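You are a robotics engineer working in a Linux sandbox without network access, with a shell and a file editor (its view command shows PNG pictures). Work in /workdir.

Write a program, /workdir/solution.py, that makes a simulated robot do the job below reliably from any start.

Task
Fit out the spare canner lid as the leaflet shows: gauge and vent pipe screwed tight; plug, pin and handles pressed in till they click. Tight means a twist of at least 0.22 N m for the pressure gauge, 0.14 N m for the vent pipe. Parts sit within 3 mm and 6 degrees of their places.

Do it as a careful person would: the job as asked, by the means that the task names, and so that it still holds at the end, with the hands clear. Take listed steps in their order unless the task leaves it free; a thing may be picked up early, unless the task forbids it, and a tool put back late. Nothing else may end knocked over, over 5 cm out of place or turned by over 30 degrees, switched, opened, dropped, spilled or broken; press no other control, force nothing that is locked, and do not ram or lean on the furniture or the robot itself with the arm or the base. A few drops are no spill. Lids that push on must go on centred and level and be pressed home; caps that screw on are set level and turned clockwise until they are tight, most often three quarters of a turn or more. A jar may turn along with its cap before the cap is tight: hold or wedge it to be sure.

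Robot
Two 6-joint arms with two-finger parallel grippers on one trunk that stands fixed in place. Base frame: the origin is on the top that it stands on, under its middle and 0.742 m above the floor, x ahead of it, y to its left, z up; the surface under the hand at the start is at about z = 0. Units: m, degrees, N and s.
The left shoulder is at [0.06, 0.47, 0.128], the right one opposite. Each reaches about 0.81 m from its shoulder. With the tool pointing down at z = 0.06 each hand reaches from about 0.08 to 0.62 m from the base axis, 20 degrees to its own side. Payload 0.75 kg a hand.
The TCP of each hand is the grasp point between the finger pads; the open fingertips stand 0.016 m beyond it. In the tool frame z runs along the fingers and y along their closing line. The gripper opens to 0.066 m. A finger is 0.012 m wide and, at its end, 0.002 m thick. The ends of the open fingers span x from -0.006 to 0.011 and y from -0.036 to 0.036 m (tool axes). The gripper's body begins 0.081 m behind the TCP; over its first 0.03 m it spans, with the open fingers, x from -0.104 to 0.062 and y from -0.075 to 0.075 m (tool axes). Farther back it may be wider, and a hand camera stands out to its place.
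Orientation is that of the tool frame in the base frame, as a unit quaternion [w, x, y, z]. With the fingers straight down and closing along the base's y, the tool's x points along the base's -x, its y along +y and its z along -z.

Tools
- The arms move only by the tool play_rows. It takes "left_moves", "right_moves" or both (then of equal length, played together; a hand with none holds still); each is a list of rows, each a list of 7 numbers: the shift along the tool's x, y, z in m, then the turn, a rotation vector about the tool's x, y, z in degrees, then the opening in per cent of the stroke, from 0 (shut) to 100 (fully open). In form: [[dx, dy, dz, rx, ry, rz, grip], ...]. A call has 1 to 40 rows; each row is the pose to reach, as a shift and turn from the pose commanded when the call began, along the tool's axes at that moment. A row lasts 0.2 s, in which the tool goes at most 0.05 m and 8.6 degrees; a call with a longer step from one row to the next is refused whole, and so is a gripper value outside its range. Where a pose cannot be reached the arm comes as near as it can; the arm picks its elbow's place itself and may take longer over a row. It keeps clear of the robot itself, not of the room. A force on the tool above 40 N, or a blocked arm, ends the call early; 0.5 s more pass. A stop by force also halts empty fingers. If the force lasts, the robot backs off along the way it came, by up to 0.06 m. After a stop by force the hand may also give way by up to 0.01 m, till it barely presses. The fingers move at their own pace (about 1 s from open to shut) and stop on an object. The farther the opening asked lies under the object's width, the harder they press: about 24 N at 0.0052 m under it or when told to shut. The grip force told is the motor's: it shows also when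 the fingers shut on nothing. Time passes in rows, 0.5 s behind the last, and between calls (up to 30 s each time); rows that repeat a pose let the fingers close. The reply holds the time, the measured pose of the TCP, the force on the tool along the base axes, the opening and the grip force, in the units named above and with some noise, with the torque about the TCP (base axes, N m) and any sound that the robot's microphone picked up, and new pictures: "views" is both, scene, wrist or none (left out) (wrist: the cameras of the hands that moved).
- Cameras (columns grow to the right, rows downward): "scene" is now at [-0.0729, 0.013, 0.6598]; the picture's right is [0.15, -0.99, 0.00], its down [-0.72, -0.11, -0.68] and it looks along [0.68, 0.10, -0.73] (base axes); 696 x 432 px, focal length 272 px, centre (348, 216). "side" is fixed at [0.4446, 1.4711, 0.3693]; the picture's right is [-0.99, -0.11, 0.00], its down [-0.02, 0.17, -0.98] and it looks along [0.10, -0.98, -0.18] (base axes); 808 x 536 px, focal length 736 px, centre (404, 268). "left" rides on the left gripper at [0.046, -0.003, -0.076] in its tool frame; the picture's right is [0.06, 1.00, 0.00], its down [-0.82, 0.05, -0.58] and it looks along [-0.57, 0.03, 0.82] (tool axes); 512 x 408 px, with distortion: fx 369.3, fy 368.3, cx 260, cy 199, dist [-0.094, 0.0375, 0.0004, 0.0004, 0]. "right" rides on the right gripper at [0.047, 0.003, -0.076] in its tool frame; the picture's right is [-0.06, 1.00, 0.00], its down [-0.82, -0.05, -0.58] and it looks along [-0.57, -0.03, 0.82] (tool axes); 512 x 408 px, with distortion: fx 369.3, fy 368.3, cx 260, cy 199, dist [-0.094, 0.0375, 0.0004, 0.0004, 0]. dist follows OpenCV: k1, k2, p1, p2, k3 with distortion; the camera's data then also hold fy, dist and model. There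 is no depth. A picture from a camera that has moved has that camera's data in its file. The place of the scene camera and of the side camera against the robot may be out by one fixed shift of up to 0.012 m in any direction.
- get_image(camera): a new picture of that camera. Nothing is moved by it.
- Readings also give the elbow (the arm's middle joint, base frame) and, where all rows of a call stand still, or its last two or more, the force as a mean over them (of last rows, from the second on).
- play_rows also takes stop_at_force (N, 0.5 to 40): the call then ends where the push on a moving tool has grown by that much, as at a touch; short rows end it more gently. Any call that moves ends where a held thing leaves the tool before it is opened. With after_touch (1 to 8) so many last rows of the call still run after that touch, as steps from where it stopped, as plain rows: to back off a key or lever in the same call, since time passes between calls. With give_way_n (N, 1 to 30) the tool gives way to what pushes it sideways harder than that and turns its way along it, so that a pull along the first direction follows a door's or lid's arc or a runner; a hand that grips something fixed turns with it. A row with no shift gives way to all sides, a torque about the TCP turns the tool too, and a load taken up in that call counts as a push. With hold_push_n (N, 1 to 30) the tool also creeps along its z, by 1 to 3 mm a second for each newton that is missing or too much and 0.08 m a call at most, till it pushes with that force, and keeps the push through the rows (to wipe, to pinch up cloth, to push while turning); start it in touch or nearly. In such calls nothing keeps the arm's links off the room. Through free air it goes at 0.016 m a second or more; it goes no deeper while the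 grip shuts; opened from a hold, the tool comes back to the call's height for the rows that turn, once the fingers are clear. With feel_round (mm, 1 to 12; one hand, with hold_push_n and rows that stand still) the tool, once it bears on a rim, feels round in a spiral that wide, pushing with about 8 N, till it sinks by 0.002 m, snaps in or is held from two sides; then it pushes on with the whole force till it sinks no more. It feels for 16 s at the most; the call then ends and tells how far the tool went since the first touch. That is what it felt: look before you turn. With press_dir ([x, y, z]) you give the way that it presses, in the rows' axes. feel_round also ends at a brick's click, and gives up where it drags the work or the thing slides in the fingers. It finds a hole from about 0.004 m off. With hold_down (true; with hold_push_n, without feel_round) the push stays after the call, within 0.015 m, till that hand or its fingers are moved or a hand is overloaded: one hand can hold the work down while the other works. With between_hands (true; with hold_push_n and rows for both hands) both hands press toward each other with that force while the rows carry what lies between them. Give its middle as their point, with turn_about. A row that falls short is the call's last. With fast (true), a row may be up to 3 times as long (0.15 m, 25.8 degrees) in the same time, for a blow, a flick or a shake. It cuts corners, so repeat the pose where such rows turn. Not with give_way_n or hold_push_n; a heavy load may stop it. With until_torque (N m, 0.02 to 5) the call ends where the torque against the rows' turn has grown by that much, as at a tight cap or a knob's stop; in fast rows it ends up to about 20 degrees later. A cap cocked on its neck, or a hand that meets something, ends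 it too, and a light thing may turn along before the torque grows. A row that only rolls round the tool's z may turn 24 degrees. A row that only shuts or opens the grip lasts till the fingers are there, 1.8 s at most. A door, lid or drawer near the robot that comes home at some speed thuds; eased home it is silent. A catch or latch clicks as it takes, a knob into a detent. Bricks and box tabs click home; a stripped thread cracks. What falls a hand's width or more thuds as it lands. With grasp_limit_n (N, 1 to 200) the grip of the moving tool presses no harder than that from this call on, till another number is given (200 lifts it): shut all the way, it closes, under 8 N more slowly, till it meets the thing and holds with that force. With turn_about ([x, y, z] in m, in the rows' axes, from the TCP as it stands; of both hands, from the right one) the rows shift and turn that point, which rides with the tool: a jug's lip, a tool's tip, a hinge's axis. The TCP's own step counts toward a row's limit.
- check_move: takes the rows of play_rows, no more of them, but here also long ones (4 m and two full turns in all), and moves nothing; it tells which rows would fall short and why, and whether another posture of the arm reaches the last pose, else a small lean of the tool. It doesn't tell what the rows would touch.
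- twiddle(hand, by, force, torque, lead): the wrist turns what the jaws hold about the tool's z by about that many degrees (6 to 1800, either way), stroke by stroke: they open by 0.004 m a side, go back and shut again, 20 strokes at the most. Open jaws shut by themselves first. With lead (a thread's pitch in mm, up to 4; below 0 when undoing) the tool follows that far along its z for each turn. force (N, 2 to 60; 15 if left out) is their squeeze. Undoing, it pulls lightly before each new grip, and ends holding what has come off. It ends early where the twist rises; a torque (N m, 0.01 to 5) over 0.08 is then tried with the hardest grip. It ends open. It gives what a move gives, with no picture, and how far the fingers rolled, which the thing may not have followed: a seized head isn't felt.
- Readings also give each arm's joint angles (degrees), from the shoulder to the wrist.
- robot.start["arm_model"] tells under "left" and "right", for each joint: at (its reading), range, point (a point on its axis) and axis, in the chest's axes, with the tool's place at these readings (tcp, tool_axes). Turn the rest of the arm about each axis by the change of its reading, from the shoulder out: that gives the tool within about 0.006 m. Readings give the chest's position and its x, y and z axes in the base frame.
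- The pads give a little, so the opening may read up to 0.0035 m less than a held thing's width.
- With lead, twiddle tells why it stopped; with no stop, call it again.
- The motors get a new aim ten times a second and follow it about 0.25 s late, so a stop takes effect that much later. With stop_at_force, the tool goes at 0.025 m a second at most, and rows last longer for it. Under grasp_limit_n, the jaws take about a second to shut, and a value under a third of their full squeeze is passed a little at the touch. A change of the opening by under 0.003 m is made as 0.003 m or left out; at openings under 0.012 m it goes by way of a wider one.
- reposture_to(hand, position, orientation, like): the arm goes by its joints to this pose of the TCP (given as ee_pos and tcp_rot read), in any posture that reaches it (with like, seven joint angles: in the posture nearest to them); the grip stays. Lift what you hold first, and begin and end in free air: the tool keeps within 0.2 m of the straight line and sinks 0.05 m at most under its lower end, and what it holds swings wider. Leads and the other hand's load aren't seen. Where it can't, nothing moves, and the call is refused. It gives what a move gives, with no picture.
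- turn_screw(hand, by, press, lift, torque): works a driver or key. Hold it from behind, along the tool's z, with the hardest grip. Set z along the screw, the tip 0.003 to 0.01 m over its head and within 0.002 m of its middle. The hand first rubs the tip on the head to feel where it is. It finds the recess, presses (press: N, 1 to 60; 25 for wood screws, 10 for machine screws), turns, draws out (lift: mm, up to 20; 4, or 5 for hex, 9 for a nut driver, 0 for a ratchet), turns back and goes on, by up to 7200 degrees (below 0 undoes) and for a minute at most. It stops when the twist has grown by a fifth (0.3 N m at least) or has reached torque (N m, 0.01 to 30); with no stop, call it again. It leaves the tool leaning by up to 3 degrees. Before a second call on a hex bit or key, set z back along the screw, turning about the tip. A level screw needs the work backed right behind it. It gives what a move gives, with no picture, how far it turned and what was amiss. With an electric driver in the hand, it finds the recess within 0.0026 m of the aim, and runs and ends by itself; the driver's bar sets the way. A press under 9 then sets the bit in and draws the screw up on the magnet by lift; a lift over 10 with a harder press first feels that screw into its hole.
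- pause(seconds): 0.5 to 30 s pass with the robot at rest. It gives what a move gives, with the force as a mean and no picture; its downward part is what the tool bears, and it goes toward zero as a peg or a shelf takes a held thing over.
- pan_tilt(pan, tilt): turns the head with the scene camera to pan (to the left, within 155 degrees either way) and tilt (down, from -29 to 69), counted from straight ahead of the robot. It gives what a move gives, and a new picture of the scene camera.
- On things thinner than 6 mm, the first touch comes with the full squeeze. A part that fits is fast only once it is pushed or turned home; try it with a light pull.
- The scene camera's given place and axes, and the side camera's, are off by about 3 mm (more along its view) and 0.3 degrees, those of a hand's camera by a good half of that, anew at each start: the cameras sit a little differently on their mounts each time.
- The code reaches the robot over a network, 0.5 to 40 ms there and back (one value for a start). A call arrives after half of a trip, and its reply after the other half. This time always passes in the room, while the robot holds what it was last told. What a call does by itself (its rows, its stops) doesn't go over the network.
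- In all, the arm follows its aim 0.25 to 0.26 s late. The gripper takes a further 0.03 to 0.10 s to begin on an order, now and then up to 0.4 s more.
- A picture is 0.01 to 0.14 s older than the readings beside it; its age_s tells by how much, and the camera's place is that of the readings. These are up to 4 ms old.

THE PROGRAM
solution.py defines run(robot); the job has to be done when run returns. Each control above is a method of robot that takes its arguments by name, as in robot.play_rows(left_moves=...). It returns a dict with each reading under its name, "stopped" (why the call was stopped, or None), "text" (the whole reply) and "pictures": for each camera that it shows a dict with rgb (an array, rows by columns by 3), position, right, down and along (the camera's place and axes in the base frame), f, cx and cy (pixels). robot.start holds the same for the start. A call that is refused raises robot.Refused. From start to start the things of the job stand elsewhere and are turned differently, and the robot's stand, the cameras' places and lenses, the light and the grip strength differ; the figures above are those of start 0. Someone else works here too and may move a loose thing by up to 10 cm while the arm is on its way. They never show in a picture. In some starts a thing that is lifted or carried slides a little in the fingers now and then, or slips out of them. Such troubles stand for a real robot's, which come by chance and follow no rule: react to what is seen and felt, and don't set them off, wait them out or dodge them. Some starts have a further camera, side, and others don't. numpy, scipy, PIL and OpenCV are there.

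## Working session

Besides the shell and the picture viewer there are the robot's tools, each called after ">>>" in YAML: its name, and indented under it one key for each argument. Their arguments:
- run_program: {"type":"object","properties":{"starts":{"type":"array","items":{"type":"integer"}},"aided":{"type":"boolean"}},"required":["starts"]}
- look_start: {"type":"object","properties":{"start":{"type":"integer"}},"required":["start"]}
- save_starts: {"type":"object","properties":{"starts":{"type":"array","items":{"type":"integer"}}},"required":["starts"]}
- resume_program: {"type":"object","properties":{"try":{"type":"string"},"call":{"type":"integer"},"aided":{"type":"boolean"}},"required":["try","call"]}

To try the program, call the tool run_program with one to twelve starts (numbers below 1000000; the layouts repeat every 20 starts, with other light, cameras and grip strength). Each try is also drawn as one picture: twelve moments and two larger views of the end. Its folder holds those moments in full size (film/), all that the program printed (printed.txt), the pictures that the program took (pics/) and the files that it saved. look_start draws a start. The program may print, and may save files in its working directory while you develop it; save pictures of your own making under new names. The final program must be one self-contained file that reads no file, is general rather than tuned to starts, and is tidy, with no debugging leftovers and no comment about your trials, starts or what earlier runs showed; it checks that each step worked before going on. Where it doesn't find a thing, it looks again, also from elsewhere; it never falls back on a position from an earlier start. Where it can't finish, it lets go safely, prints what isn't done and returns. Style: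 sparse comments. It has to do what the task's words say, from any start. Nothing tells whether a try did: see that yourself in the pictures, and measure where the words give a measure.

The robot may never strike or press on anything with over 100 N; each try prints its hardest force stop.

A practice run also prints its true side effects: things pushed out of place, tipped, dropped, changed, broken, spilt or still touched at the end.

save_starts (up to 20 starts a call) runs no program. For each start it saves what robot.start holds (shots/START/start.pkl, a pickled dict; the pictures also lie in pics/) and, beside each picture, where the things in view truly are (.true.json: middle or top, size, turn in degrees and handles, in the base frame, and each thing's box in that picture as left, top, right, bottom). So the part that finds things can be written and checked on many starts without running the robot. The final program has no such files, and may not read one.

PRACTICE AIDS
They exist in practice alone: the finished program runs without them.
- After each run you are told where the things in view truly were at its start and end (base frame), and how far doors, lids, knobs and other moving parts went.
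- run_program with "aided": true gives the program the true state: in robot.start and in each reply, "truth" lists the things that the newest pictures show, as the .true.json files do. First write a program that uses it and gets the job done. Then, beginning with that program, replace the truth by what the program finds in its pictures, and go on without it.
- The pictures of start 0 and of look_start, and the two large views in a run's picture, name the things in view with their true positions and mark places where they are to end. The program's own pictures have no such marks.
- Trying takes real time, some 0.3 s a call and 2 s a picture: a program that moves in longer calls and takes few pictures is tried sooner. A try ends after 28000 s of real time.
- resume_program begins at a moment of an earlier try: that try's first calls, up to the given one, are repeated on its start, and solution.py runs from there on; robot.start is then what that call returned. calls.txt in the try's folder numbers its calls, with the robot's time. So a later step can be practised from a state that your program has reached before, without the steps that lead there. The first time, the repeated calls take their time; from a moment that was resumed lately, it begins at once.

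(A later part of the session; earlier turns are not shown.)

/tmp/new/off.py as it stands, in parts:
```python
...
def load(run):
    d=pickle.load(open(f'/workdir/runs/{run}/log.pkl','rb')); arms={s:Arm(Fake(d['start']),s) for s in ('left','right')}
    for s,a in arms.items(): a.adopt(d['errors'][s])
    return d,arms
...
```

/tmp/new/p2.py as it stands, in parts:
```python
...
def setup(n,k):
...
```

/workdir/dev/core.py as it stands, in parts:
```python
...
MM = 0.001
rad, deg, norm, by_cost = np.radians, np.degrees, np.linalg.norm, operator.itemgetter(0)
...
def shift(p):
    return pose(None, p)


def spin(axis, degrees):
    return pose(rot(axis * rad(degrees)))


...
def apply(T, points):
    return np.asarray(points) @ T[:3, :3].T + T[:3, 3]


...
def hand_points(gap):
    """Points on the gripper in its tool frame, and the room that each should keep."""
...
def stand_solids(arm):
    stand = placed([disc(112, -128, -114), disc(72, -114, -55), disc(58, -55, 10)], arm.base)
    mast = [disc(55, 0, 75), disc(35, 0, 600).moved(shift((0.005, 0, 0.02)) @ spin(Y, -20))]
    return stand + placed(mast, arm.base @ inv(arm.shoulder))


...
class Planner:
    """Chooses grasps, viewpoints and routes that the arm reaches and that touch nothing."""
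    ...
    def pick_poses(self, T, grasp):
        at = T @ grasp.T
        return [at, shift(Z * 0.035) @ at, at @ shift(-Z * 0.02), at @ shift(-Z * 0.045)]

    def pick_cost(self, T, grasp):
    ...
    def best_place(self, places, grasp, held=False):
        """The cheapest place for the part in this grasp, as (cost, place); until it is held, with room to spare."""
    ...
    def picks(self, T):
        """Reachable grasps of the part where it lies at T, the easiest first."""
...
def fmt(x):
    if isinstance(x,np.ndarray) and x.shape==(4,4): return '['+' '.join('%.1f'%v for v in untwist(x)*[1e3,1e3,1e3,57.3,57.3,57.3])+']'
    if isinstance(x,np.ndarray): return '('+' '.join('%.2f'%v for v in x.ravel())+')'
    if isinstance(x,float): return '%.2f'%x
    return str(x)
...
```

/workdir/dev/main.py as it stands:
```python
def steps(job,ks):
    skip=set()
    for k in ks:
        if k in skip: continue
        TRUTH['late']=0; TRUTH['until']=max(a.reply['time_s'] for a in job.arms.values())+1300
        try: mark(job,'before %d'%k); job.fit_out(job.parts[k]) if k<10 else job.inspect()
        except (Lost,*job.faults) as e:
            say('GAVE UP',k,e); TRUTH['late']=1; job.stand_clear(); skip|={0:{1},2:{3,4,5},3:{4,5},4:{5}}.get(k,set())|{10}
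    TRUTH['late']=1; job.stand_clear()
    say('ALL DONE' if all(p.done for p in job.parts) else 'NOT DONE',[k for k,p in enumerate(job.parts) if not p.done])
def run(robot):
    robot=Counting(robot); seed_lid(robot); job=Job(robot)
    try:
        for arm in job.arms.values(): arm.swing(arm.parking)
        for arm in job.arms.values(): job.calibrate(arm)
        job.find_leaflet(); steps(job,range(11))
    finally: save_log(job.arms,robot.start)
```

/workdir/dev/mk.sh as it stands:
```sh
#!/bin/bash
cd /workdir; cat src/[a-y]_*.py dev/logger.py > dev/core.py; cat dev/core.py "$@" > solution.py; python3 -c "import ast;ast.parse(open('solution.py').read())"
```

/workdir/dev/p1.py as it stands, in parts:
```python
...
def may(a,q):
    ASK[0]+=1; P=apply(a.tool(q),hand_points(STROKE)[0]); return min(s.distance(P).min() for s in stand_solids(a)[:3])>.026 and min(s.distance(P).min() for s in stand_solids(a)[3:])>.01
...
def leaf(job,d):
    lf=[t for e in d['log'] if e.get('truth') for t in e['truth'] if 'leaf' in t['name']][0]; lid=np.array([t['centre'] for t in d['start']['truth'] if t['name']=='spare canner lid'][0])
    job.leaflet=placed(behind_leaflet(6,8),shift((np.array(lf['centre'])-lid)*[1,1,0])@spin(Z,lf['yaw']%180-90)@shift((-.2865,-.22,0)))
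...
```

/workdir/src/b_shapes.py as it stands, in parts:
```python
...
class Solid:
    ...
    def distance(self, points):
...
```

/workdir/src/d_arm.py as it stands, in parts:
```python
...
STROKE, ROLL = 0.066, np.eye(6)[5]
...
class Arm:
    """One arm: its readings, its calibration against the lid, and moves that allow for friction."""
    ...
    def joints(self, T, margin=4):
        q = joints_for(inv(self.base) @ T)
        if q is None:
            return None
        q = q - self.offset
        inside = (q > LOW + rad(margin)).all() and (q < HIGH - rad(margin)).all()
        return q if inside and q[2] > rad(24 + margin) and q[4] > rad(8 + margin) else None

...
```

```bash
cd /workdir/dev; cat > p6.py <<'E'
from p1 import *
for n,c,yaw in ((21,(-136,-337,23),140),(22,(-91,-334,23),153)):
    d,job,p,a,seats=setup(n,9); leaf(job,d); p.T=shift(np.array(c)*MM-p.kind.middle)@spin(Z,yaw); pl=Planner(job,a,p); picks=pl.picks(p.T); print(n,p.kind.name,fmt(p.T),'base',fmt(a.base),len(picks))
    Arm.may_go=lambda a,q:True
    out=[]
    for c,g in picks:
        if pl.pick_cost(p.T,g)<9:
            ps=pl.pick_poses(p.T,g); ds=[[1e3*min(s.distance(apply(at,hand_points(gap)[0])).min() for s in stand_solids(a)) for at in ps] for gap in (STROKE,)]
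            out.append((min(ds[0]),g.key,round(c,1),np.round(ds[0]),deg(a.joints(ps[0])).round(), pl.best_place(job.seats(p),g)[0]))
    for o in sorted(out,key=by_cost)[::-1][:14]: print(o)
E
python3 p6.py; python3 - <<'E'
import pickle
for r in ('040_start74','040_start65'):
    m=pickle.load(open(f'/workdir/runs/{r}/may.pkl','rb')); print(type(m),len(m)); print(m[0] if isinstance(m,list) else list(m)[:5])
E
```

```text
21 handle [-136.0 -337.0 12.0 0.0 0.0 140.0] base [-193.0 -466.1 128.9 0.1 0.2 -1.1] 378
(np.float64(8.883962343037595), (4, -33, 2.5, 0), np.float64(2.0), array([ 9., 40., 25., 48.]), array([105.,  -4., 145., -23.,  70., -25.]), np.float64(0.5019182864785858))
(np.float64(8.883522487511993), (4, 25, 2.5, 180), np.float64(2.0), array([ 9., 38., 26., 49.]), array([ 99., -12., 149., -21.,  66., 149.]), np.float64(0.45252836091156945))
(np.float64(8.818296733335282), (4, 33, 2.5, 180), np.float64(2.2), array([ 9., 39., 25., 47.]), array([104.,  -5., 146., -24.,  70., 155.]), np.float64(0.7189680435722678))
(np.float64(8.815358678304984), (4, -40, 2.5, 0), np.float64(2.2), array([ 9., 39., 24., 46.]), array([107.,   2., 143., -25.,  74., -21.]), np.float64(0.7143598342361029))
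(np.float64(8.776101035833435), (4, -25, 2.5, 0), np.float64(1.8), array([ 9., 39., 26., 49.]), array([100., -10., 148., -21.,  65., -31.]), np.float64(0.30784790701757503))
(np.float64(8.747341483279978), (4, 40, 2.5, 180), np.float64(2.4), array([ 9., 38., 24., 46.]), array([107.,   1., 143., -25.,  74., 159.]), np.float64(0.963372560931494))
(np.float64(8.702929439261837), (4, 47, 2.5, 180), np.float64(2.7), array([ 9., 38., 23., 44.]), array([109.,   6., 141., -26.,  79., 162.]), np.float64(1.2253129102621132))
(np.float64(8.47276515419981), (4, -47, 2.5, 0), np.float64(2.4), array([ 8., 39., 24., 44.]), array([110.,   8., 140., -26.,  78., -18.]), np.float64(0.9662025574752843))
(np.float64(8.254011413986781), (4, 54, 2.5, 180), np.float64(3.0), array([ 8., 38., 22., 42.]), array([111.,  12., 138., -27.,  83., 164.]), np.float64(1.52385750431253))
(np.float64(8.085310668267743), (4, 12, 2.5, 180), np.float64(1.8), array([ 8., 26., 27., 33.]), array([ 89., -21., 153., -14.,  58., 134.]), np.float64(0.1617405186429654))
(np.float64(7.902739528378831), (4, -12, 2.5, 0), np.float64(1.6), array([ 8., 30., 27., 37.]), array([ 91., -20., 152., -14.,  58., -44.]), np.float64(0.10583000573703658))
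(np.float64(7.841940138736651), (4, -40, 4, 0), np.float64(1.8), array([ 8., 38., 23., 45.]), array([107.,   2., 143., -25.,  74., -21.]), np.float64(0.7381075289483775))
(np.float64(7.75677586267472), (4, 62, 2.5, 180), np.float64(3.4), array([ 8., 37., 21., 40.]), array([113.,  19., 135., -28.,  87., 167.]), np.float64(1.9093537627199197))
(np.float64(7.739028446100557), (4, 33, 4, 180), np.float64(1.9), array([ 8., 37., 24., 46.]), array([104.,  -5., 146., -24.,  70., 155.]), np.float64(0.7560016217854924))
22 handle [-91.0 -334.0 12.0 0.0 0.0 153.0] base [-178.8 -467.3 129.1 0.0 -0.0 -1.0] 369
(np.float64(19.213502362414783), (2, -47, 2.5, 180), np.float64(2.4), array([19., 43., 30., 48.]), array([ 12.,   7., 141.,  25.,  73.,  27.]), np.float64(0.9727514941994779))
(np.float64(19.207449125091006), (2, 40, 2.5, 0), np.float64(2.4), array([19., 42., 30., 49.]), array([  16.,    0.,  143.,   24.,   69., -149.]), np.float64(0.9398773134944296))
(np.float64(19.15473559381926), (2, -40, 2.5, 180), np.float64(2.2), array([19., 43., 30., 49.]), array([ 15.,   1., 143.,  23.,  69.,  30.]), np.float64(0.7212261184912119))
(np.float64(19.153724777314658), (2, 47, 2.5, 0), np.float64(2.7), array([19., 42., 30., 47.]), array([  13.,    6.,  141.,   25.,   73., -153.]), np.float64(1.2023501910493666))
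(np.float64(19.117702683511407), (2, 54, 2.5, 0), np.float64(3.0), array([19., 41., 29., 45.]), array([  11.,   11.,  139.,   26.,   77., -156.]), np.float64(1.5014404533732901))
(np.float64(19.069724399869745), (2, -33, 2.5, 180), np.float64(2.0), array([19., 43., 31., 51.]), array([ 19.,  -4., 145.,  21.,  64.,  35.]), np.float64(0.5091337632193278))
(np.float64(19.019598526656893), (2, 33, 2.5, 0), np.float64(2.2), array([19., 43., 31., 50.]), array([  19.,   -5.,  146.,   22.,   65., -144.]), np.float64(0.7145880960249632))
(np.float64(18.75464220784679), (2, 25, 2.5, 0), np.float64(2.0), array([19., 41., 32., 52.]), array([  25.,  -11.,  148.,   19.,   60., -136.]), np.float64(0.4739301452566832))
(np.float64(18.744135358327124), (2, 62, 2.5, 0), np.float64(3.4), array([19., 41., 28., 43.]), array([   9.,   18.,  136.,   27.,   82., -159.]), np.float64(1.8875464408487541))
(np.float64(18.642738233204724), (2, -25, 2.5, 180), np.float64(1.8), array([19., 44., 32., 52.]), array([ 24., -10., 147.,  18.,  60.,  42.]), np.float64(0.3155790284622797))
(np.float64(18.555154357087808), (2, -47, 4, 180), np.float64(2.0), array([19., 42., 29., 46.]), array([ 13.,   7., 141.,  25.,  72.,  26.]), np.float64(0.9946326605481459))
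(np.float64(18.54988513880037), (2, 47, 4, 0), np.float64(2.3), array([19., 41., 29., 46.]), array([  13.,    6.,  141.,   25.,   73., -153.]), np.float64(1.2396111041724411))
(np.float64(18.546268872202354), (2, 40, 4, 0), np.float64(2.0), array([19., 41., 29., 48.]), array([  16.,    0.,  144.,   24.,   69., -149.]), np.float64(0.9777826921493249))
(np.float64(18.509721920954725), (2, -40, 4, 180), np.float64(1.8), array([19., 42., 29., 48.]), array([ 15.,   1., 143.,  24.,  68.,  30.]), np.float64(0.7449766202528103))
<class 'list'> 700
(array([-1.11249992, -0.10486924,  2.39543266, -0.27505365,  1.06595345,
       -0.59735223]), np.float64(0.0740390309648301), 'every row is in reach')
<class 'list'> 700
(array([ 0.47008742, -0.37164442,  2.64714185,  0.00293762,  0.70338846,
        2.43948202]), np.float64(0.04773852960379092), 'every row is in reach')
```

```bash
cd /workdir; cp -r src /tmp/src_041; dev/mk.sh dev/main.py; python3 -m pyflakes solution.py 2>&1 | head; python3 -c "
import sys; sys.path.insert(0,'.'); import solution"; df -h /workdir | tail -1; du -sh runs
```

```text
python3.13: No module named pyflakes
/dev/vda        252G  5.9G   76G   8% /
4.3G	runs
```

>>> run_program:
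  starts: [81,82,87,89,90,92,96,97,85,86,91,94]
  aided: true

```text
start 81: the program ran to its end; ended at 1630 s after 1199 calls; force stops 0; side effects: none; picture: runs/041_start81/film.png
truly, at the start (base frame, m): gauge washer middle [0.345, -0.315, 0.022], turned -90.0 degrees; regulator weight middle [0.303, 0.379, 0.025], turned 18.0 degrees; weight ring middle [0.27, 0.23, 0.024], turned -90.0 degrees; weight ring middle [0.27, 0.315, 0.024], turned -90.0 degrees; pressure gauge middle [0.428, -0.237, 0.02], turned 81.0 degrees; vent pipe middle [0.086, 0.245, 0.015], turned -151.0 degrees; safety plug middle [0.277, -0.356, 0.022], turned 57.0 degrees; lock pin middle [0.441, -0.128, 0.008], turned 53.0 degrees; lid handle middle [0.181, 0.266, 0.023], turned -131.0 degrees; lid handle middle [0.109, -0.342, 0.023], turned -130.0 degrees; spare canner lid middle [0.245, -0.005, 0.042], turned -90.0 degrees; canner board middle [0.255, -0.005, 0.016], turned -90.0 degrees; canner leaflet middle [0.536, 0.225, 0.133], turned -89.0 degrees
truly, at the end (base frame, m): gauge washer middle [0.244, -0.006, 0.058], turned -69.0 degrees; regulator weight middle [0.245, 0.066, 0.098], turned 19.0 degrees; weight ring middle [0.244, 0.066, 0.081], turned -157.0 degrees; weight ring middle [0.245, 0.066, 0.088], turned 179.0 degrees; pressure gauge middle [0.245, -0.006, 0.099], turned -90.0 degrees; vent pipe middle [0.245, 0.066, 0.075], turned -41.0 degrees; safety plug middle [0.245, -0.078, 0.064], turned 92.0 degrees; lock pin middle [0.173, -0.005, 0.067], turned -114.0 degrees; lid handle middle [0.245, 0.154, 0.039], turned -90.0 degrees; lid handle middle [0.244, -0.166, 0.039], turned 90.0 degrees; canner leaflet middle [0.536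, 0.225, 0.133], turned -89.0 degrees
1199|2037|1630 ALL DONE []

start 82: the program ran to its end; ended at 1876 s after 1825 calls; force stops 0; side effects: none; picture: runs/041_start82/film.png
truly, at the start (base frame, m): gauge washer middle [0.345, -0.315, 0.022], turned -90.0 degrees; regulator weight middle [0.353, 0.298, 0.037], turned 14.0 degrees; weight ring middle [0.27, 0.23, 0.024], turned -90.0 degrees; weight ring middle [0.27, 0.315, 0.024], turned -90.0 degrees; pressure gauge middle [0.414, -0.383, 0.019], turned 54.0 degrees; vent pipe middle [0.381, 0.375, 0.014], turned 158.0 degrees; safety plug middle [0.367, -0.207, 0.022], turned -97.0 degrees; lock pin middle [0.452, -0.235, 0.008], turned 104.0 degrees; lid handle middle [0.103, 0.273, 0.023], turned 131.0 degrees; lid handle middle [0.154, -0.339, 0.023], turned -117.0 degrees; spare canner lid middle [0.245, -0.005, 0.042], turned -90.0 degrees; canner board middle [0.255, -0.005, 0.016], turned -90.0 degrees; canner leaflet middle [0.538, 0.199, 0.133], turned -90.0 degrees
truly, at the end (base frame, m): gauge washer middle [0.245, -0.005, 0.058], turned 4.0 degrees; regulator weight middle [0.244, 0.068, 0.098], turned -29.0 degrees; weight ring middle [0.244, 0.067, 0.081], turned -136.0 degrees; weight ring middle [0.244, 0.068, 0.088], turned 170.0 degrees; pressure gauge middle [0.245, -0.004, 0.099], turned -89.0 degrees; vent pipe middle [0.244, 0.068, 0.075], turned 5.0 degrees; safety plug middle [0.245, -0.076, 0.064], turned -69.0 degrees; lock pin middle [0.173, -0.005, 0.067], turned 28.0 degrees; lid handle middle [0.243, 0.156, 0.039], turned -90.0 degrees; lid handle middle [0.246, -0.164, 0.039], turned -89.0 degrees; canner leaflet middle [0.538, 0.199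, 0.133], turned -90.0 degrees
440|645|359 TROUBLE gauge it is sliding out of the fingers
1825|2426|1876 ALL DONE []

start 87: the program ran to its end; ended at 1904 s after 995 calls; force stops 0; side effects: none; picture: runs/041_start87/film.png
truly, at the start (base frame, m): gauge washer middle [0.445, -0.315, 0.022], turned -90.0 degrees; regulator weight middle [0.276, 0.256, 0.037], turned 103.0 degrees; weight ring middle [0.37, 0.23, 0.024], turned -90.0 degrees; weight ring middle [0.37, 0.315, 0.024], turned -90.0 degrees; pressure gauge middle [0.449, -0.377, 0.02], turned -22.0 degrees; vent pipe middle [0.486, 0.397, 0.014], turned 66.0 degrees; safety plug middle [0.509, -0.297, 0.022], turned 135.0 degrees; lock pin middle [0.403, -0.207, 0.02], turned -18.0 degrees; lid handle middle [0.173, 0.308, 0.019], turned -138.0 degrees; lid handle middle [0.179, -0.278, 0.02], turned -119.0 degrees; spare canner lid middle [0.345, -0.005, 0.042], turned -90.0 degrees; canner board middle [0.355, -0.005, 0.016], turned -90.0 degrees; canner leaflet middle [0.627, 0.227, 0.133], turned -90.0 degrees
truly, at the end (base frame, m): gauge washer middle [0.344, -0.008, 0.058], turned -97.0 degrees; regulator weight middle [0.345, 0.064, 0.098], turned 78.0 degrees; weight ring middle [0.345, 0.065, 0.081], turned -151.0 degrees; weight ring middle [0.345, 0.064, 0.088], turned -138.0 degrees; pressure gauge middle [0.344, -0.008, 0.099], turned -90.0 degrees; vent pipe middle [0.344, 0.064, 0.075], turned -172.0 degrees; safety plug middle [0.344, -0.08, 0.064], turned 170.0 degrees; lock pin middle [0.272, -0.008, 0.067], turned 158.0 degrees; lid handle middle [0.344, 0.152, 0.039], turned -90.0 degrees; lid handle middle [0.344, -0.168, 0.039],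 turned 90.0 degrees
138|652|318 TROUBLE gauge it has moved
188|770|393 TROUBLE gauge it has moved
995|2456|1904 ALL DONE []

start 89: the program ran to its end; ended at 1872 s after 1459 calls; force stops 0; side effects: none; picture: runs/041_start89/film.png
truly, at the start (base frame, m): gauge washer middle [0.345, -0.315, 0.022], turned -90.0 degrees; regulator weight middle [0.192, 0.376, 0.031], turned 172.0 degrees; weight ring middle [0.27, 0.23, 0.024], turned -90.0 degrees; weight ring middle [0.27, 0.315, 0.024], turned -90.0 degrees; pressure gauge middle [0.357, -0.361, 0.023], turned -118.0 degrees; vent pipe middle [0.328, 0.343, 0.026], turned -160.0 degrees; safety plug middle [0.254, -0.272, 0.022], turned -38.0 degrees; lock pin middle [0.399, -0.225, 0.02], turned 92.0 degrees; lid handle middle [0.178, 0.254, 0.023], turned 46.0 degrees; lid handle middle [0.1, -0.251, 0.023], turned 57.0 degrees; spare canner lid middle [0.245, -0.005, 0.042], turned -90.0 degrees; canner board middle [0.255, -0.005, 0.016], turned -90.0 degrees; canner leaflet middle [0.525, 0.215, 0.133], turned -90.0 degrees
truly, at the end (base frame, m): gauge washer middle [0.244, -0.005, 0.058], turned -125.0 degrees; regulator weight middle [0.245, 0.067, 0.098], turned 142.0 degrees; weight ring middle [0.244, 0.067, 0.081], turned -150.0 degrees; weight ring middle [0.246, 0.067, 0.088], turned -156.0 degrees; pressure gauge middle [0.245, -0.005, 0.099], turned -91.0 degrees; vent pipe middle [0.245, 0.067, 0.075], turned -27.0 degrees; safety plug middle [0.245, -0.077, 0.064], turned -21.0 degrees; lock pin middle [0.173, -0.005, 0.068], turned -166.0 degrees; lid handle middle [0.244, 0.155, 0.039], turned -90.0 degrees; lid handle middle [0.245, -0.165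, 0.039], turned -90.0 degrees; canner leaflet middle [0.525, 0.215, 0.133], turned -90.0 degrees
1290|2186|1571 TROUBLE pin the arm fell short
1292|2187|1573 TROUBLE pin the arm fell short
1294|2189|1575 TROUBLE pin the arm fell short
1296|2190|1576 TROUBLE pin the arm fell short
1298|2191|1578 TROUBLE pin the arm fell short
1300|2193|1580 TROUBLE pin the arm fell short
1302|2194|1582 TROUBLE pin the arm fell short
1304|2195|1584 TROUBLE pin the arm fell short
1306|2197|1586 TROUBLE pin the arm fell short
1308|2198|1588 TROUBLE pin the arm fell short
1310|2199|1590 TROUBLE pin the arm fell short
1312|2201|1592 TROUBLE pin the arm fell short
1314|2202|1594 TROUBLE pin the arm fell short
1316|2203|1595 TROUBLE pin the arm fell short
1318|2205|1597 TROUBLE pin the arm fell short
1320|2206|1599 TROUBLE pin the arm fell short
1322|2207|1601 GAVE UP 7 the arm fell short
1459|2471|1872 NOT DONE [7]

start 90: the program ran to its end; ended at 1967 s after 971 calls; force stops 0; side effects: none; picture: runs/041_start90/film.png
truly, at the start (base frame, m): gauge washer middle [0.445, -0.365, 0.022], turned -90.0 degrees; regulator weight middle [0.284, 0.291, 0.037], turned 132.0 degrees; weight ring middle [0.37, 0.18, 0.024], turned -90.0 degrees; weight ring middle [0.37, 0.265, 0.024], turned -90.0 degrees; pressure gauge middle [0.406, -0.323, 0.023], turned -32.0 degrees; vent pipe middle [0.453, 0.261, 0.026], turned -171.0 degrees; safety plug middle [0.495, -0.383, 0.022], turned -144.0 degrees; lock pin middle [0.497, -0.272, 0.02], turned -144.0 degrees; lid handle middle [0.189, 0.171, 0.022], turned 67.0 degrees; lid handle middle [0.224, -0.365, 0.023], turned 57.0 degrees; spare canner lid middle [0.345, -0.055, 0.042], turned -90.0 degrees; canner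 board middle [0.355, -0.055, 0.016], turned -90.0 degrees; canner leaflet middle [0.633, 0.162, 0.133], turned -89.0 degrees
truly, at the end (base frame, m): gauge washer middle [0.351, -0.069, 0.058], turned -42.0 degrees; regulator weight middle [0.362, 0.002, 0.098], turned 109.0 degrees; weight ring middle [0.361, 0.002, 0.081], turned -163.0 degrees; weight ring middle [0.361, 0.003, 0.088], turned 163.0 degrees; pressure gauge middle [0.35, -0.069, 0.099], turned -100.0 degrees; vent pipe middle [0.362, 0.002, 0.075], turned 52.0 degrees; safety plug middle [0.339, -0.14, 0.064], turned -109.0 degrees; lock pin middle [0.279, -0.058, 0.067], turned 158.0 degrees; lid handle middle [0.376, 0.089, 0.039], turned 81.0 degrees; lid handle middle [0.325, -0.227, 0.039], turned 81.0 degrees
193|804|447 TROUBLE gauge it slipped
487|1524|1001 TROUBLE vent pipe missed
582|1761|1201 TROUBLE ring stopped in row 4 (left hand): the held thing left the tool; the
814|2243|1654 TROUBLE pin it does not click
971|2509|1967 ALL DONE []

start 92: the program ran to its end; ended at 1807 s after 969 calls; force stops 0; side effects: none; picture: runs/041_start92/film.png
truly, at the start (base frame, m): gauge washer middle [0.445, -0.315, 0.022], turned -90.0 degrees; regulator weight middle [0.474, 0.35, 0.037], turned 16.0 degrees; weight ring middle [0.37, 0.23, 0.024], turned -90.0 degrees; weight ring middle [0.37, 0.315, 0.024], turned -90.0 degrees; pressure gauge middle [0.546, -0.154, 0.011], turned 33.0 degrees; vent pipe middle [0.281, 0.331, 0.026], turned -65.0 degrees; safety plug middle [0.545, -0.226, 0.01], turned 113.0 degrees; lock pin middle [0.493, -0.405, 0.007], turned -19.0 degrees; lid handle middle [0.185, 0.259, 0.021], turned -111.0 degrees; lid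 handle middle [0.265, -0.291, 0.023], turned 165.0 degrees; spare canner lid middle [0.345, -0.005, 0.042], turned -90.0 degrees; canner board middle [0.355, -0.005, 0.016], turned -90.0 degrees; canner leaflet middle [0.632, 0.254, 0.133], turned -90.0 degrees
truly, at the end (base frame, m): gauge washer middle [0.346, -0.003, 0.058], turned -52.0 degrees; regulator weight middle [0.346, 0.068, 0.098], turned -5.0 degrees; weight ring middle [0.347, 0.067, 0.081], turned -130.0 degrees; weight ring middle [0.346, 0.068, 0.088], turned -137.0 degrees; pressure gauge middle [0.346, -0.004, 0.099], turned -106.0 degrees; vent pipe middle [0.346, 0.068, 0.075], turned 37.0 degrees; safety plug middle [0.345, -0.076, 0.064], turned 145.0 degrees; lock pin middle [0.274, -0.003, 0.067], turned 147.0 degrees; lid handle middle [0.347, 0.156, 0.039], turned -90.0 degrees; lid handle middle [0.344, -0.164, 0.039], turned 90.0 degrees
135|608|308 TROUBLE gauge something is in the way
969|2306|1807 ALL DONE []

start 96: the program ran to its end; ended at 1627 s after 1074 calls; force stops 0; side effects: none; picture: runs/041_start96/film.png
truly, at the start (base frame, m): gauge washer middle [0.345, -0.315, 0.022], turned -90.0 degrees; regulator weight middle [0.369, 0.261, 0.037], turned 148.0 degrees; weight ring middle [0.27, 0.23, 0.024], turned -90.0 degrees; weight ring middle [0.27, 0.315, 0.024], turned -90.0 degrees; pressure gauge middle [0.374, -0.375, 0.02], turned -64.0 degrees; vent pipe middle [0.382, 0.392, 0.014], turned -41.0 degrees; safety plug middle [0.355, -0.231, 0.022], turned 111.0 degrees; lock pin middle [0.319, -0.418, 0.008], turned -11.0 degrees; lid handle middle [0.083, 0.259, 0.02], turned -159.0 degrees; lid handle middle [0.218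, -0.282, 0.023], turned -155.0 degrees; spare canner lid middle [0.245, -0.005, 0.042], turned -90.0 degrees; canner board middle [0.255, -0.005, 0.016], turned -90.0 degrees; canner leaflet middle [0.531, 0.185, 0.133], turned -92.0 degrees
truly, at the end (base frame, m): gauge washer middle [0.247, -0.021, 0.058], turned -39.0 degrees; regulator weight middle [0.249, 0.051, 0.098], turned 128.0 degrees; weight ring middle [0.249, 0.051, 0.081], turned -161.0 degrees; weight ring middle [0.249, 0.051, 0.088], turned 179.0 degrees; pressure gauge middle [0.248, -0.021, 0.099], turned -92.0 degrees; vent pipe middle [0.249, 0.051, 0.075], turned -2.0 degrees; safety plug middle [0.246, -0.093, 0.064], turned 116.0 degrees; lock pin middle [0.176, -0.02, 0.067], turned 148.0 degrees; lid handle middle [0.251, 0.139, 0.039], turned -91.0 degrees; lid handle middle [0.245, -0.181, 0.039], turned 89.0 degrees; canner leaflet middle [0.531, 0.185, 0.133], turned -92.0 degrees
579|1278|799 TROUBLE vent pipe missed
1074|2141|1627 ALL DONE []

start 97: the program ran to its end; ended at 1895 s after 946 calls; force stops 0; side effects: none; picture: runs/041_start97/film.png
truly, at the start (base frame, m): gauge washer middle [0.445, -0.315, 0.022], turned -90.0 degrees; regulator weight middle [0.486, 0.333, 0.037], turned 64.0 degrees; weight ring middle [0.37, 0.23, 0.024], turned -90.0 degrees; weight ring middle [0.37, 0.315, 0.024], turned -90.0 degrees; pressure gauge middle [0.403, -0.23, 0.023], turned 59.0 degrees; vent pipe middle [0.24, 0.317, 0.026], turned -119.0 degrees; safety plug middle [0.507, -0.221, 0.022], turned 81.0 degrees; lock pin middle [0.348, -0.391, 0.013], turned -79.0 degrees; lid handle middle [0.4, 0.391, 0.011], turned -102.0 degrees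; lid handle middle [0.308, -0.277, 0.023], turned -115.0 degrees; spare canner lid middle [0.345, -0.005, 0.042], turned -90.0 degrees; canner board middle [0.355, -0.005, 0.016], turned -90.0 degrees; canner leaflet middle [0.63, 0.183, 0.133], turned -89.0 degrees
truly, at the end (base frame, m): gauge washer middle [0.344, -0.007, 0.058], turned -60.0 degrees; regulator weight middle [0.344, 0.065, 0.098], turned 54.0 degrees; weight ring middle [0.344, 0.065, 0.081], turned 22.0 degrees; weight ring middle [0.344, 0.065, 0.088], turned -138.0 degrees; pressure gauge middle [0.344, -0.006, 0.099], turned 124.0 degrees; vent pipe middle [0.344, 0.066, 0.075], turned 39.0 degrees; safety plug middle [0.344, -0.078, 0.064], turned 111.0 degrees; lock pin middle [0.272, -0.006, 0.067], turned 177.0 degrees; lid handle middle [0.344, 0.154, 0.039], turned -90.0 degrees; lid handle middle [0.344, -0.166, 0.039], turned 90.0 degrees
527|1503|1034 TROUBLE ring stopped in row 6 (left hand): the held thing left the tool; the
861|2213|1708 TROUBLE handle it has moved
946|2378|1895 ALL DONE []

start 85: the program ran to its end; ended at 1808 s after 1287 calls; force stops 0; side effects: none; picture: runs/041_start85/film.png
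truly, at the start (base frame, m): gauge washer middle [0.395, -0.265, 0.022], turned -90.0 degrees; regulator weight middle [0.209, 0.392, 0.037], turned -71.0 degrees; weight ring middle [0.32, 0.28, 0.024], turned -90.0 degrees; weight ring middle [0.32, 0.365, 0.024], turned -90.0 degrees; pressure gauge middle [0.476, -0.158, 0.02], turned 121.0 degrees; vent pipe middle [0.435, 0.332, 0.026], turned 96.0 degrees; safety plug middle [0.326, -0.303, 0.022], turned -114.0 degrees; lock pin middle [0.305, -0.25, 0.02], turned 12.0 degrees; lid handle middle [0.21, 0.28, 0.023], turned -134.0 degrees; lid handle middle [0.19, -0.259, 0.023], turned 93.0 degrees; spare canner lid middle [0.295, 0.045, 0.042], turned -90.0 degrees; canner board middle [0.305, 0.045, 0.016], turned -90.0 degrees; canner leaflet middle [0.582, 0.227, 0.133], turned -90.0 degrees
truly, at the end (base frame, m): gauge washer middle [0.295, 0.045, 0.058], turned 37.0 degrees; regulator weight middle [0.295, 0.116, 0.098], turned -107.0 degrees; weight ring middle [0.295, 0.115, 0.081], turned -126.0 degrees; weight ring middle [0.295, 0.117, 0.088], turned -128.0 degrees; pressure gauge middle [0.295, 0.044, 0.099], turned -90.0 degrees; vent pipe middle [0.295, 0.116, 0.075], turned -7.0 degrees; safety plug middle [0.295, -0.028, 0.064], turned -88.0 degrees; lock pin middle [0.223, 0.044, 0.067], turned 114.0 degrees; lid handle middle [0.296, 0.204, 0.039], turned -90.0 degrees; lid handle middle [0.295, -0.116, 0.039], turned 90.0 degrees; canner leaflet middle [0.582, 0.227, 0.133], turned -90.0 degrees
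1287|2491|1808 ALL DONE []

start 86: the program ran to its end; ended at 1654 s after 826 calls; force stops 0; side effects: none; picture: runs/041_start86/film.png
truly, at the start (base frame, m): gauge washer middle [0.445, -0.315, 0.022], turned -90.0 degrees; regulator weight middle [0.22, 0.348, 0.037], turned -127.0 degrees; weight ring middle [0.37, 0.23, 0.024], turned -90.0 degrees; weight ring middle [0.37, 0.315, 0.024], turned -90.0 degrees; pressure gauge middle [0.388, -0.386, 0.018], turned 48.0 degrees; vent pipe middle [0.24, 0.212, 0.026], turned -98.0 degrees; safety plug middle [0.503, -0.312, 0.022], turned -156.0 degrees; lock pin middle [0.397, -0.234, 0.02], turned 171.0 degrees; lid handle middle [0.255, 0.255, 0.023], turned -90.0 degrees; lid handle middle [0.289, -0.381, 0.02], turned 156.0 degrees; spare canner lid middle [0.345, -0.005, 0.042], turned -90.0 degrees; canner board middle [0.355, -0.005, 0.016], turned -90.0 degrees; canner leaflet middle [0.636, 0.199, 0.133], turned -91.0 degrees
truly, at the end (base frame, m): gauge washer middle [0.345, -0.005, 0.058], turned -90.0 degrees; regulator weight middle [0.345, 0.067, 0.098], turned -152.0 degrees; weight ring middle [0.346, 0.067, 0.081], turned -145.0 degrees; weight ring middle [0.345, 0.067, 0.088], turned -149.0 degrees; pressure gauge middle [0.345, -0.005, 0.099], turned -105.0 degrees; safety plug middle [0.345, -0.077, 0.064], turned -118.0 degrees; lock pin middle [0.273, -0.005, 0.067], turned 136.0 degrees; lid handle middle [0.344, 0.155, 0.039], turned -90.0 degrees; lid handle middle [0.345, -0.165, 0.039], turned 90.0 degrees
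826|2188|1654 ALL DONE []

start 91: the program ran to its end; ended at 1596 s after 801 calls; force stops 0; side effects: none; picture: runs/041_start91/film.png
truly, at the start (base frame, m): gauge washer middle [0.445, -0.315, 0.022], turned -90.0 degrees; regulator weight middle [0.244, 0.403, 0.015], turned -179.0 degrees; weight ring middle [0.37, 0.23, 0.024], turned -90.0 degrees; weight ring middle [0.37, 0.315, 0.024], turned -90.0 degrees; pressure gauge middle [0.523, -0.137, 0.021], turned 63.0 degrees; vent pipe middle [0.481, 0.35, 0.026], turned 20.0 degrees; safety plug middle [0.411, -0.401, 0.01], turned -109.0 degrees; lock pin middle [0.467, -0.41, 0.007], turned -155.0 degrees; lid handle middle [0.255, 0.255, 0.023], turned -90.0 degrees; lid handle middle [0.2, -0.295, 0.023], turned -180.0 degrees; spare canner lid middle [0.345, -0.005, 0.042], turned -90.0 degrees; canner board middle [0.355, -0.005, 0.016], turned -90.0 degrees; canner leaflet middle [0.625, 0.215, 0.133], turned -90.0 degrees
truly, at the end (base frame, m): gauge washer middle [0.344, -0.006, 0.058], turned -65.0 degrees; regulator weight middle [0.345, 0.066, 0.098], turned -53.0 degrees; weight ring middle [0.345, 0.065, 0.081], turned -150.0 degrees; weight ring middle [0.346, 0.065, 0.088], turned -127.0 degrees; pressure gauge middle [0.345, -0.006, 0.099], turned -90.0 degrees; vent pipe middle [0.345, 0.066, 0.075], turned 7.0 degrees; safety plug middle [0.345, -0.078, 0.064], turned -57.0 degrees; lock pin middle [0.273, -0.006, 0.067], turned 160.0 degrees; lid handle middle [0.345, 0.154, 0.039], turned -90.0 degrees; lid handle middle [0.345, -0.166, 0.039], turned 90.0 degrees
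801|2018|1596 ALL DONE []

start 94: the program ran to its end; ended at 1956 s after 1379 calls; force stops 0; side effects: none; picture: runs/041_start94/film.png
truly, at the start (base frame, m): gauge washer middle [0.345, -0.315, 0.022], turned -90.0 degrees; regulator weight middle [0.187, 0.391, 0.015], turned 0.0 degrees; weight ring middle [0.27, 0.23, 0.024], turned -90.0 degrees; weight ring middle [0.27, 0.315, 0.024], turned -90.0 degrees; pressure gauge middle [0.293, -0.376, 0.02], turned 93.0 degrees; vent pipe middle [0.355, 0.23, 0.032], turned -90.0 degrees; safety plug middle [0.395, -0.263, 0.022], turned -121.0 degrees; lock pin middle [0.425, -0.244, 0.013], turned -51.0 degrees; lid handle middle [0.098, 0.276, 0.023], turned -177.0 degrees; lid handle middle [0.12, -0.249, 0.023], turned 16.0 degrees; spare canner lid middle [0.245, -0.005, 0.042], turned -90.0 degrees; canner board middle [0.255, -0.005, 0.016], turned -90.0 degrees; canner leaflet middle [0.533, 0.195, 0.133], turned -88.0 degrees
truly, at the end (base frame, m): gauge washer middle [0.245, -0.005, 0.058], turned -38.0 degrees; regulator weight middle [0.245, 0.066, 0.098], turned 135.0 degrees; weight ring middle [0.245, 0.066, 0.081], turned -164.0 degrees; weight ring middle [0.245, 0.066, 0.088], turned -156.0 degrees; pressure gauge middle [0.245, -0.005, 0.099], turned -91.0 degrees; vent pipe middle [0.245, 0.067, 0.075], turned -97.0 degrees; safety plug middle [0.245, -0.077, 0.064], turned -98.0 degrees; lock pin middle [0.173, -0.005, 0.067], turned -92.0 degrees; lid handle middle [0.245, 0.155, 0.039], turned -90.0 degrees; lid handle middle [0.244, -0.165, 0.039], turned -90.0 degrees; canner leaflet middle [0.533, 0.195, 0.133], turned -88.0 degrees
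653|1520|1074 TROUBLE weight stopped in row 6 (left hand): the held thing left the tool; t
1379|2483|1956 ALL DONE []
```

```bash
cd /workdir/runs; ls 041_start89; grep -n "before 7" -A75 041_start89/log.txt | cut -c1-230 | head -90; sed -n '1284,1296p' 041_start89/calls.txt | cut -c1-400
```

```text
calls.txt
film
film.png
log.pkl
log.txt
pics
printed.txt
solution.py
236:1129|1988|1448 MARK before 7
237-1136|2003|1464 examine pin 3 (0.82) (154.69 -220.24 19.97) true-est (-0.69 0.24 0.03) tilt 90/91.6 yaw 92.0
238-1249|2073|1464 plan pin 3.69 (0, 54, 4, 0) direct
239-1252|2094|1509 pre 0.83 91 0.83 [0.4 0.7 0.5 0.8 1.2 -0.0] [0.0 0.5 0.2 0.7 0.9 -0.0]
240-1259|2100|1517 at [0.2 -0.4 0.2 0.5 -0.3 0.1]
241-1260|2102|1518 grip [0.4 -0.5 0.2 0.6 -0.3 -0.0] 13.50 15.00 33.10
242-1263|2107|1522 held 0.85 92 [0.0 -0.0 0.2 0.0 -0.1 -0.0] 13.50 true-est (-0.03 0.75 -1.12) tilt 90/90.5 yaw 93.0
243-1271|2123|1534 held 0.79 93 [0.0 -0.0 0.0 0.0 1.0 0.0] 13.50 true-est (1.03 0.59 -0.56) tilt 1/0.9 yaw -132.0
244-1271|2123|1534 aside 0.53 699 (-0.87 0.03 0.00)
245-1276|2129|1540   settled [0.1 0.5 10.1 0.1 0.2 -0.2]
246-1282|2135|1545   settled [-0.1 -0.3 7.9 0.1 0.5 0.2]
247-1283|2136|1546   to 4.20 [0.2 -0.6 6.4 -0.5 0.2 -0.1]
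248-1284|2138|1548   to 0.60 [-0.5 -0.9 4.1 -0.6 0.4 -0.1]
249-1285|2140|1549   to -3.00 [-0.5 -0.8 3.9 -0.8 0.7 -0.0]
250-1288|2184|1569   felt [0.4 -0.4 0.2 -1.2 2.6 -2.2]
251-1290|2186|1571 TROUBLE pin the arm fell short
252-1292|2187|1573 TROUBLE pin the arm fell short
253-1294|2189|1575 TROUBLE pin the arm fell short
254-1296|2190|1576 TROUBLE pin the arm fell short
255-1298|2191|1578 TROUBLE pin the arm fell short
256-1300|2193|1580 TROUBLE pin the arm fell short
257-1302|2194|1582 TROUBLE pin the arm fell short
258-1304|2195|1584 TROUBLE pin the arm fell short
259-1306|2197|1586 TROUBLE pin the arm fell short
260-1308|2198|1588 TROUBLE pin the arm fell short
261-1310|2199|1590 TROUBLE pin the arm fell short
262-1312|2201|1592 TROUBLE pin the arm fell short
263-1314|2202|1594 TROUBLE pin the arm fell short
264-1316|2203|1595 TROUBLE pin the arm fell short
265-1318|2205|1597 TROUBLE pin the arm fell short
266-1320|2206|1599 TROUBLE pin the arm fell short
267-1322|2207|1601 GAVE UP 7 the arm fell short
268-1323|2213|1609 MARK before 8
269-1330|2232|1624 examine handle 3 (0.80) (-66.92 258.98 22.50) true-est (-0.08 0.02 0.50) tilt 0/0.9 yaw 46.0
270-1330|2234|1624 plan handle 1.38 (2, -12, 6, 180) direct
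271-1333|2243|1637 pre 0.91 105 0.83 [0.3 -0.6 -1.6 -1.4 -0.2 0.1] [-0.1 -0.5 -1.0 -1.6 -0.0 -0.0]
272-1339|2248|1645 at [0.1 0.0 0.4 -0.1 0.3 -0.0]
273-1340|2250|1646 grip [0.1 0.0 0.4 -0.1 0.3 -0.0] 29.10 30.00 33.10
274-1343|2254|1650 held 0.87 116 [-0.3 0.1 0.9 -0.1 -0.5 0.1] 29.10 true-est (0.26 0.19 0.62) tilt 0/1.3 yaw 46.0
275-1345|2259|1654 held 0.91 116 [0.0 0.1 -0.1 -0.1 -0.6 0.0] 29.10 true-est (-0.10 -0.43 0.84) tilt 1/0.7 yaw 89.0
276-1345|2260|1654 aside 0.00 0 (0.00 0.00 0.00)
277-1346|2262|1656   settled [-0.0 -0.7 15.3 0.1 -0.1 0.1]
278-1350|2266|1660   settled [-0.2 0.1 13.1 0.3 -0.1 -0.3]
279-1351|2267|1661   to 9.40 [-2.0 0.3 10.8 0.2 0.4 0.4]
280-1352|2269|1662   to 6.30 [-2.0 0.4 9.5 0.1 0.4 0.5]
281-1353|2272|1663   to 3.20 [-2.2 1.0 8.1 0.4 0.3 0.1]
282-1354|2275|1664   to 0.10 [-2.1 0.9 7.9 0.3 0.2 0.2]
283-1356|2285|1670   STOPPED stopped in row 3 (left hand): it sank and bears again, or is held from two sides; the commanded pose is now the measured one
284-1357|2287|1671   felt [-3.7 0.7 -0.6 0.5 -3.4 -0.3]
285-1366|2301|1688 lid (0.60) 355 [-0.2 -0.5 0.0 0.0 -0.0 0.2] true (0 0) 0
286-1366|2305|1688 examine handle 3 (0.45 0.77) (4.80 158.74 43.75) true-est (0.20 1.26 2.25) tilt 15/15.2 yaw 89.0
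287-1366|2305|1688 off [2.6 -1.1 4.9 0.2 15.2 -0.9] 15.23
288-1366|2308|1688 plan handle 1.56 (2, -25, 6, 180) direct
289-1369|2316|1700 pre 0.90 137 0.74 [-0.3 0.5 -4.2 -0.2 0.5 0.0] [-0.0 0.3 -1.1 0.1 -0.3 0.2]
290-1375|2321|1707 at [0.5 0.0 -0.4 -0.2 0.2 -0.0]
291-1376|2323|1708 grip [1.2 -0.8 -1.3 -0.0 0.2 -0.1] 29.10 30.00 33.10
292-1379|2328|1712 held 0.90 113 [0.0 -0.0 1.0 -0.0 1.4 0.6] 29.10 true-est (0.00 -0.48 -0.15) tilt 15/13.8 yaw 90.0
293-1382|2339|1723 held 0.89 113 [-0.0 -0.0 -0.0 -0.0 -0.1 0.6] 29.10 true-est (0.47 -0.11 0.94) tilt 1/0.5 yaw -90.0
294-1382|2339|1723 aside 0.00 0 (0.00 0.00 0.00)
295-1383|2341|1725   settled [0.2 -0.1 15.4 -0.1 -0.2 -0.2]
296-1385|2343|1727   settled [-0.1 -0.0 11.8 0.1 0.0 0.1]
297-1386|2344|1728   to 9.40 [0.9 -1.2 8.9 -0.2 -0.2 0.1]
298-1387|2347|1729   to 6.30 [1.0 -0.9 8.6 -0.4 -0.3 0.1]
299-1388|2349|1730   to 3.20 [-0.4 -0.3 3.7 -0.2 -0.1 -0.2]
300-1389|2351|1731   to 0.10 [-0.1 -0.5 0.6 -0.2 -0.1 -0.0]
301-1399|2368|1750 lid (0.62) 363 [-0.2 -0.5 0.0 0.0 -0.0 0.2] true (0 0) 0
302-1399|2368|1750 examine handle 3 (0.74) (-1.03 159.44 39.53) true-est (1.03 0.56 0.47) tilt 0/1.5 yaw -89.0
303-1399|2368|1750 off [-0.3 -0.1 0.3 0.8 2.2 -179.3] 1.50
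304-1407|2377|1763   push 10 [-3.3 0.5 -1.7 -0.7 -1.3 0.1] (0.00 0.30 10.30)
305-1408|2380|1764   SOUND heard snap
306-1408|2380|1764   push 17 [-2.5 0.4 -0.6 -0.7 -1.6 0.2] (-1.80 3.90 18.10)
307-1410|2383|1768 MARK before 9
308-1419|2403|1790 examine handle 3 (0.82) (-145.86 -245.92 22.10) true-est (0.86 -0.08 0.90) tilt 0/3.6 yaw 56.0
309-1419|2403|1790 plan handle 0.39 (0, 0, 6, 0) direct
310-1422|2409|1800 pre 0.89 157 0.84 [1.2 -0.8 -1.2 -2.7 -0.8 -0.1] [0.9 0.3 -0.9 -0.1 -0.1 0.0]
311-1426|2412|1805 at [0.0 0.5 -0.2 0.2 -0.1 0.0]
1284 1547.6 s play_rows
1285 1548.8 s play_rows
1286 1549.9 s play_rows
1287 1567.5 s play_rows
1288 1568.6 s play_rows
1289 1569.7 s play_rows
1290 1570.9 s play_rows
1291 1572.0 s play_rows
1292 1572.8 s play_rows
1293 1573.9 s play_rows
1294 1574.7 s play_rows
1295 1575.8 s play_rows
1296 1576.5 s play_rows
```

```bash
cd /workdir/runs; grep -n "before 1$" -A130 041_start97/log.txt | grep -v "  to\|settled" | cut -c1-200 | awk '/before 2/{exit}1'
```

```text
25:93|419|245 MARK before 1
26-99|457|262 examine gauge 3 (0.77) (57.33 -225.30 23.46) true-est (0.67 0.30 -0.46) tilt 90/90.7 yaw 59.0
27-99|457|262 dial 1 0.71 0.00 77.58092
28-99|457|262 dial 1 0.67 0.00 61.01829
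29-99|457|262 dial 1 0.71 0.00 114.764534
30-134|628|262 plan gauge 3.88 (1, 47, 6, 180) set down [50.0 -450.0 0.0 0.0 0.0 0.0]
31-136|647|313 pre 0.70 179 0.75 [-0.2 0.7 -0.1 0.9 -0.1 0.4] [0.1 -0.2 -0.0 0.0 -0.1 0.4]
32-140|651|318 at [-0.1 -0.2 -0.3 0.1 -0.2 -0.1]
33-141|653|319 grip [-0.1 -0.2 -0.5 0.2 -0.3 -0.1] 54.70 56.00 24.00
34-144|658|323 held 0.74 271 [-0.3 -0.1 -0.1 0.1 0.4 0.1] 54.70 true-est (-0.38 0.52 0.04) tilt 91/91.2 yaw 59.0
35-146|668|331 held 0.66 330 [-0.0 -0.2 -0.1 -0.1 -1.9 -0.1] 54.70 true-est (0.16 0.52 -0.35) tilt 1/2.1 yaw 29.0
41-164|706|363 examine gauge 3 (0.65) (-90.59 -179.16 50.84) true-est (0.59 0.16 0.16) tilt 0/0.2 yaw 30.0
42-164|706|363 dial -1 0.68 0.13 142.99406
43-164|707|363 plan gauge -0.12 (1, 0, 13, 0) direct
44-166|712|370 pre 0.67 213 0.65 [-0.7 0.7 1.0 0.8 1.0 0.2] [0.2 0.1 0.4 0.2 0.1 0.1]
45-174|719|379 at [0.2 -1.1 -0.7 -0.1 -0.1 0.2]
46-175|721|380 grip [0.9 -0.9 -0.8 0.0 0.1 0.1] 53.30 56.00 24.40
47-178|726|384 held 0.79 347 [0.9 -0.1 0.5 1.0 -0.3 0.0] 53.20 true-est (0.35 -0.14 -0.22) tilt 1/1.3 yaw 30.0
48-180|734|391 held 0.82 348 [0.1 0.0 0.0 -0.1 0.2 -0.1] 53.20 true-est (-0.82 0.03 -0.63) tilt 0/0.2 yaw -84.0
49-180|734|391 aside 0.68 351 (-0.24 -0.10 0.00)
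55-210|777|431 lid (0.66) 626 [-0.3 -0.7 0.0 -0.0 0.0 0.1] true (-1 0) 0
56-210|778|431 examine gauge 3 (0.76) (-0.18 -0.28 103.04) true-est (0.18 -0.72 -0.04) tilt 0/0.1 yaw -82.0
57-210|778|431 dial -1 0.35 0.05 98.32748
58-210|778|431 dial 1 0.40 0.00 117.80707
59-210|778|431 off [0.2 0.5 3.7 0.1 0.0 -82.4] 0.08
60-210|778|431 window -168 168
61-220|801|452   stroke 207.82 (-0.42 -0.94 121.56) 0.10 21.40
62-231|825|472   stroke 387.79 (-0.80 0.66 115.63) 0.10 21.40
63-242|845|492   stroke 568.32 (-1.48 -2.67 121.75) 0.11 21.40
64-251|864|509   stroke 747.81 (-0.72 -0.46 120.24) 0.14 21.40
65-259|886|526   stroke 927.72 (-1.46 -1.94 120.80) 0.12 21.40
66-269|909|544   stroke 1107.76 (-0.72 -0.68 119.90) 0.14 21.40
67-280|931|562   STOPPED stopped in row 20 (right hand): the torque grew by the amount asked; the commanded pose is now the measured one
68-281|933|563     step 112.96 0.28
69-282|935|564     step 114.41 0.44
70-283|937|565     step 116.09 0.64
71-283|937|565   stroke 1235.61 (-1.09 -1.44 119.44) 0.64 21.60
72-291|950|582 lid (0.71) 720 [-1.2 -1.6 0.0 -0.0 0.0 0.3] true (-1 -1) 0
73-291|951|582 examine gauge 3 (0.78) (-0.71 -1.04 98.66) true-est (-0.29 0.04 0.34) tilt 0/0.2 yaw 124.0
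74-291|951|582 dial 1 0.53 0.00 70.12153
75-291|951|582 dial 1 0.47 0.01 103.940865
76-291|951|582 off [0.5 0.5 -0.7 -0.1 0.1 123.8] 0.15
```

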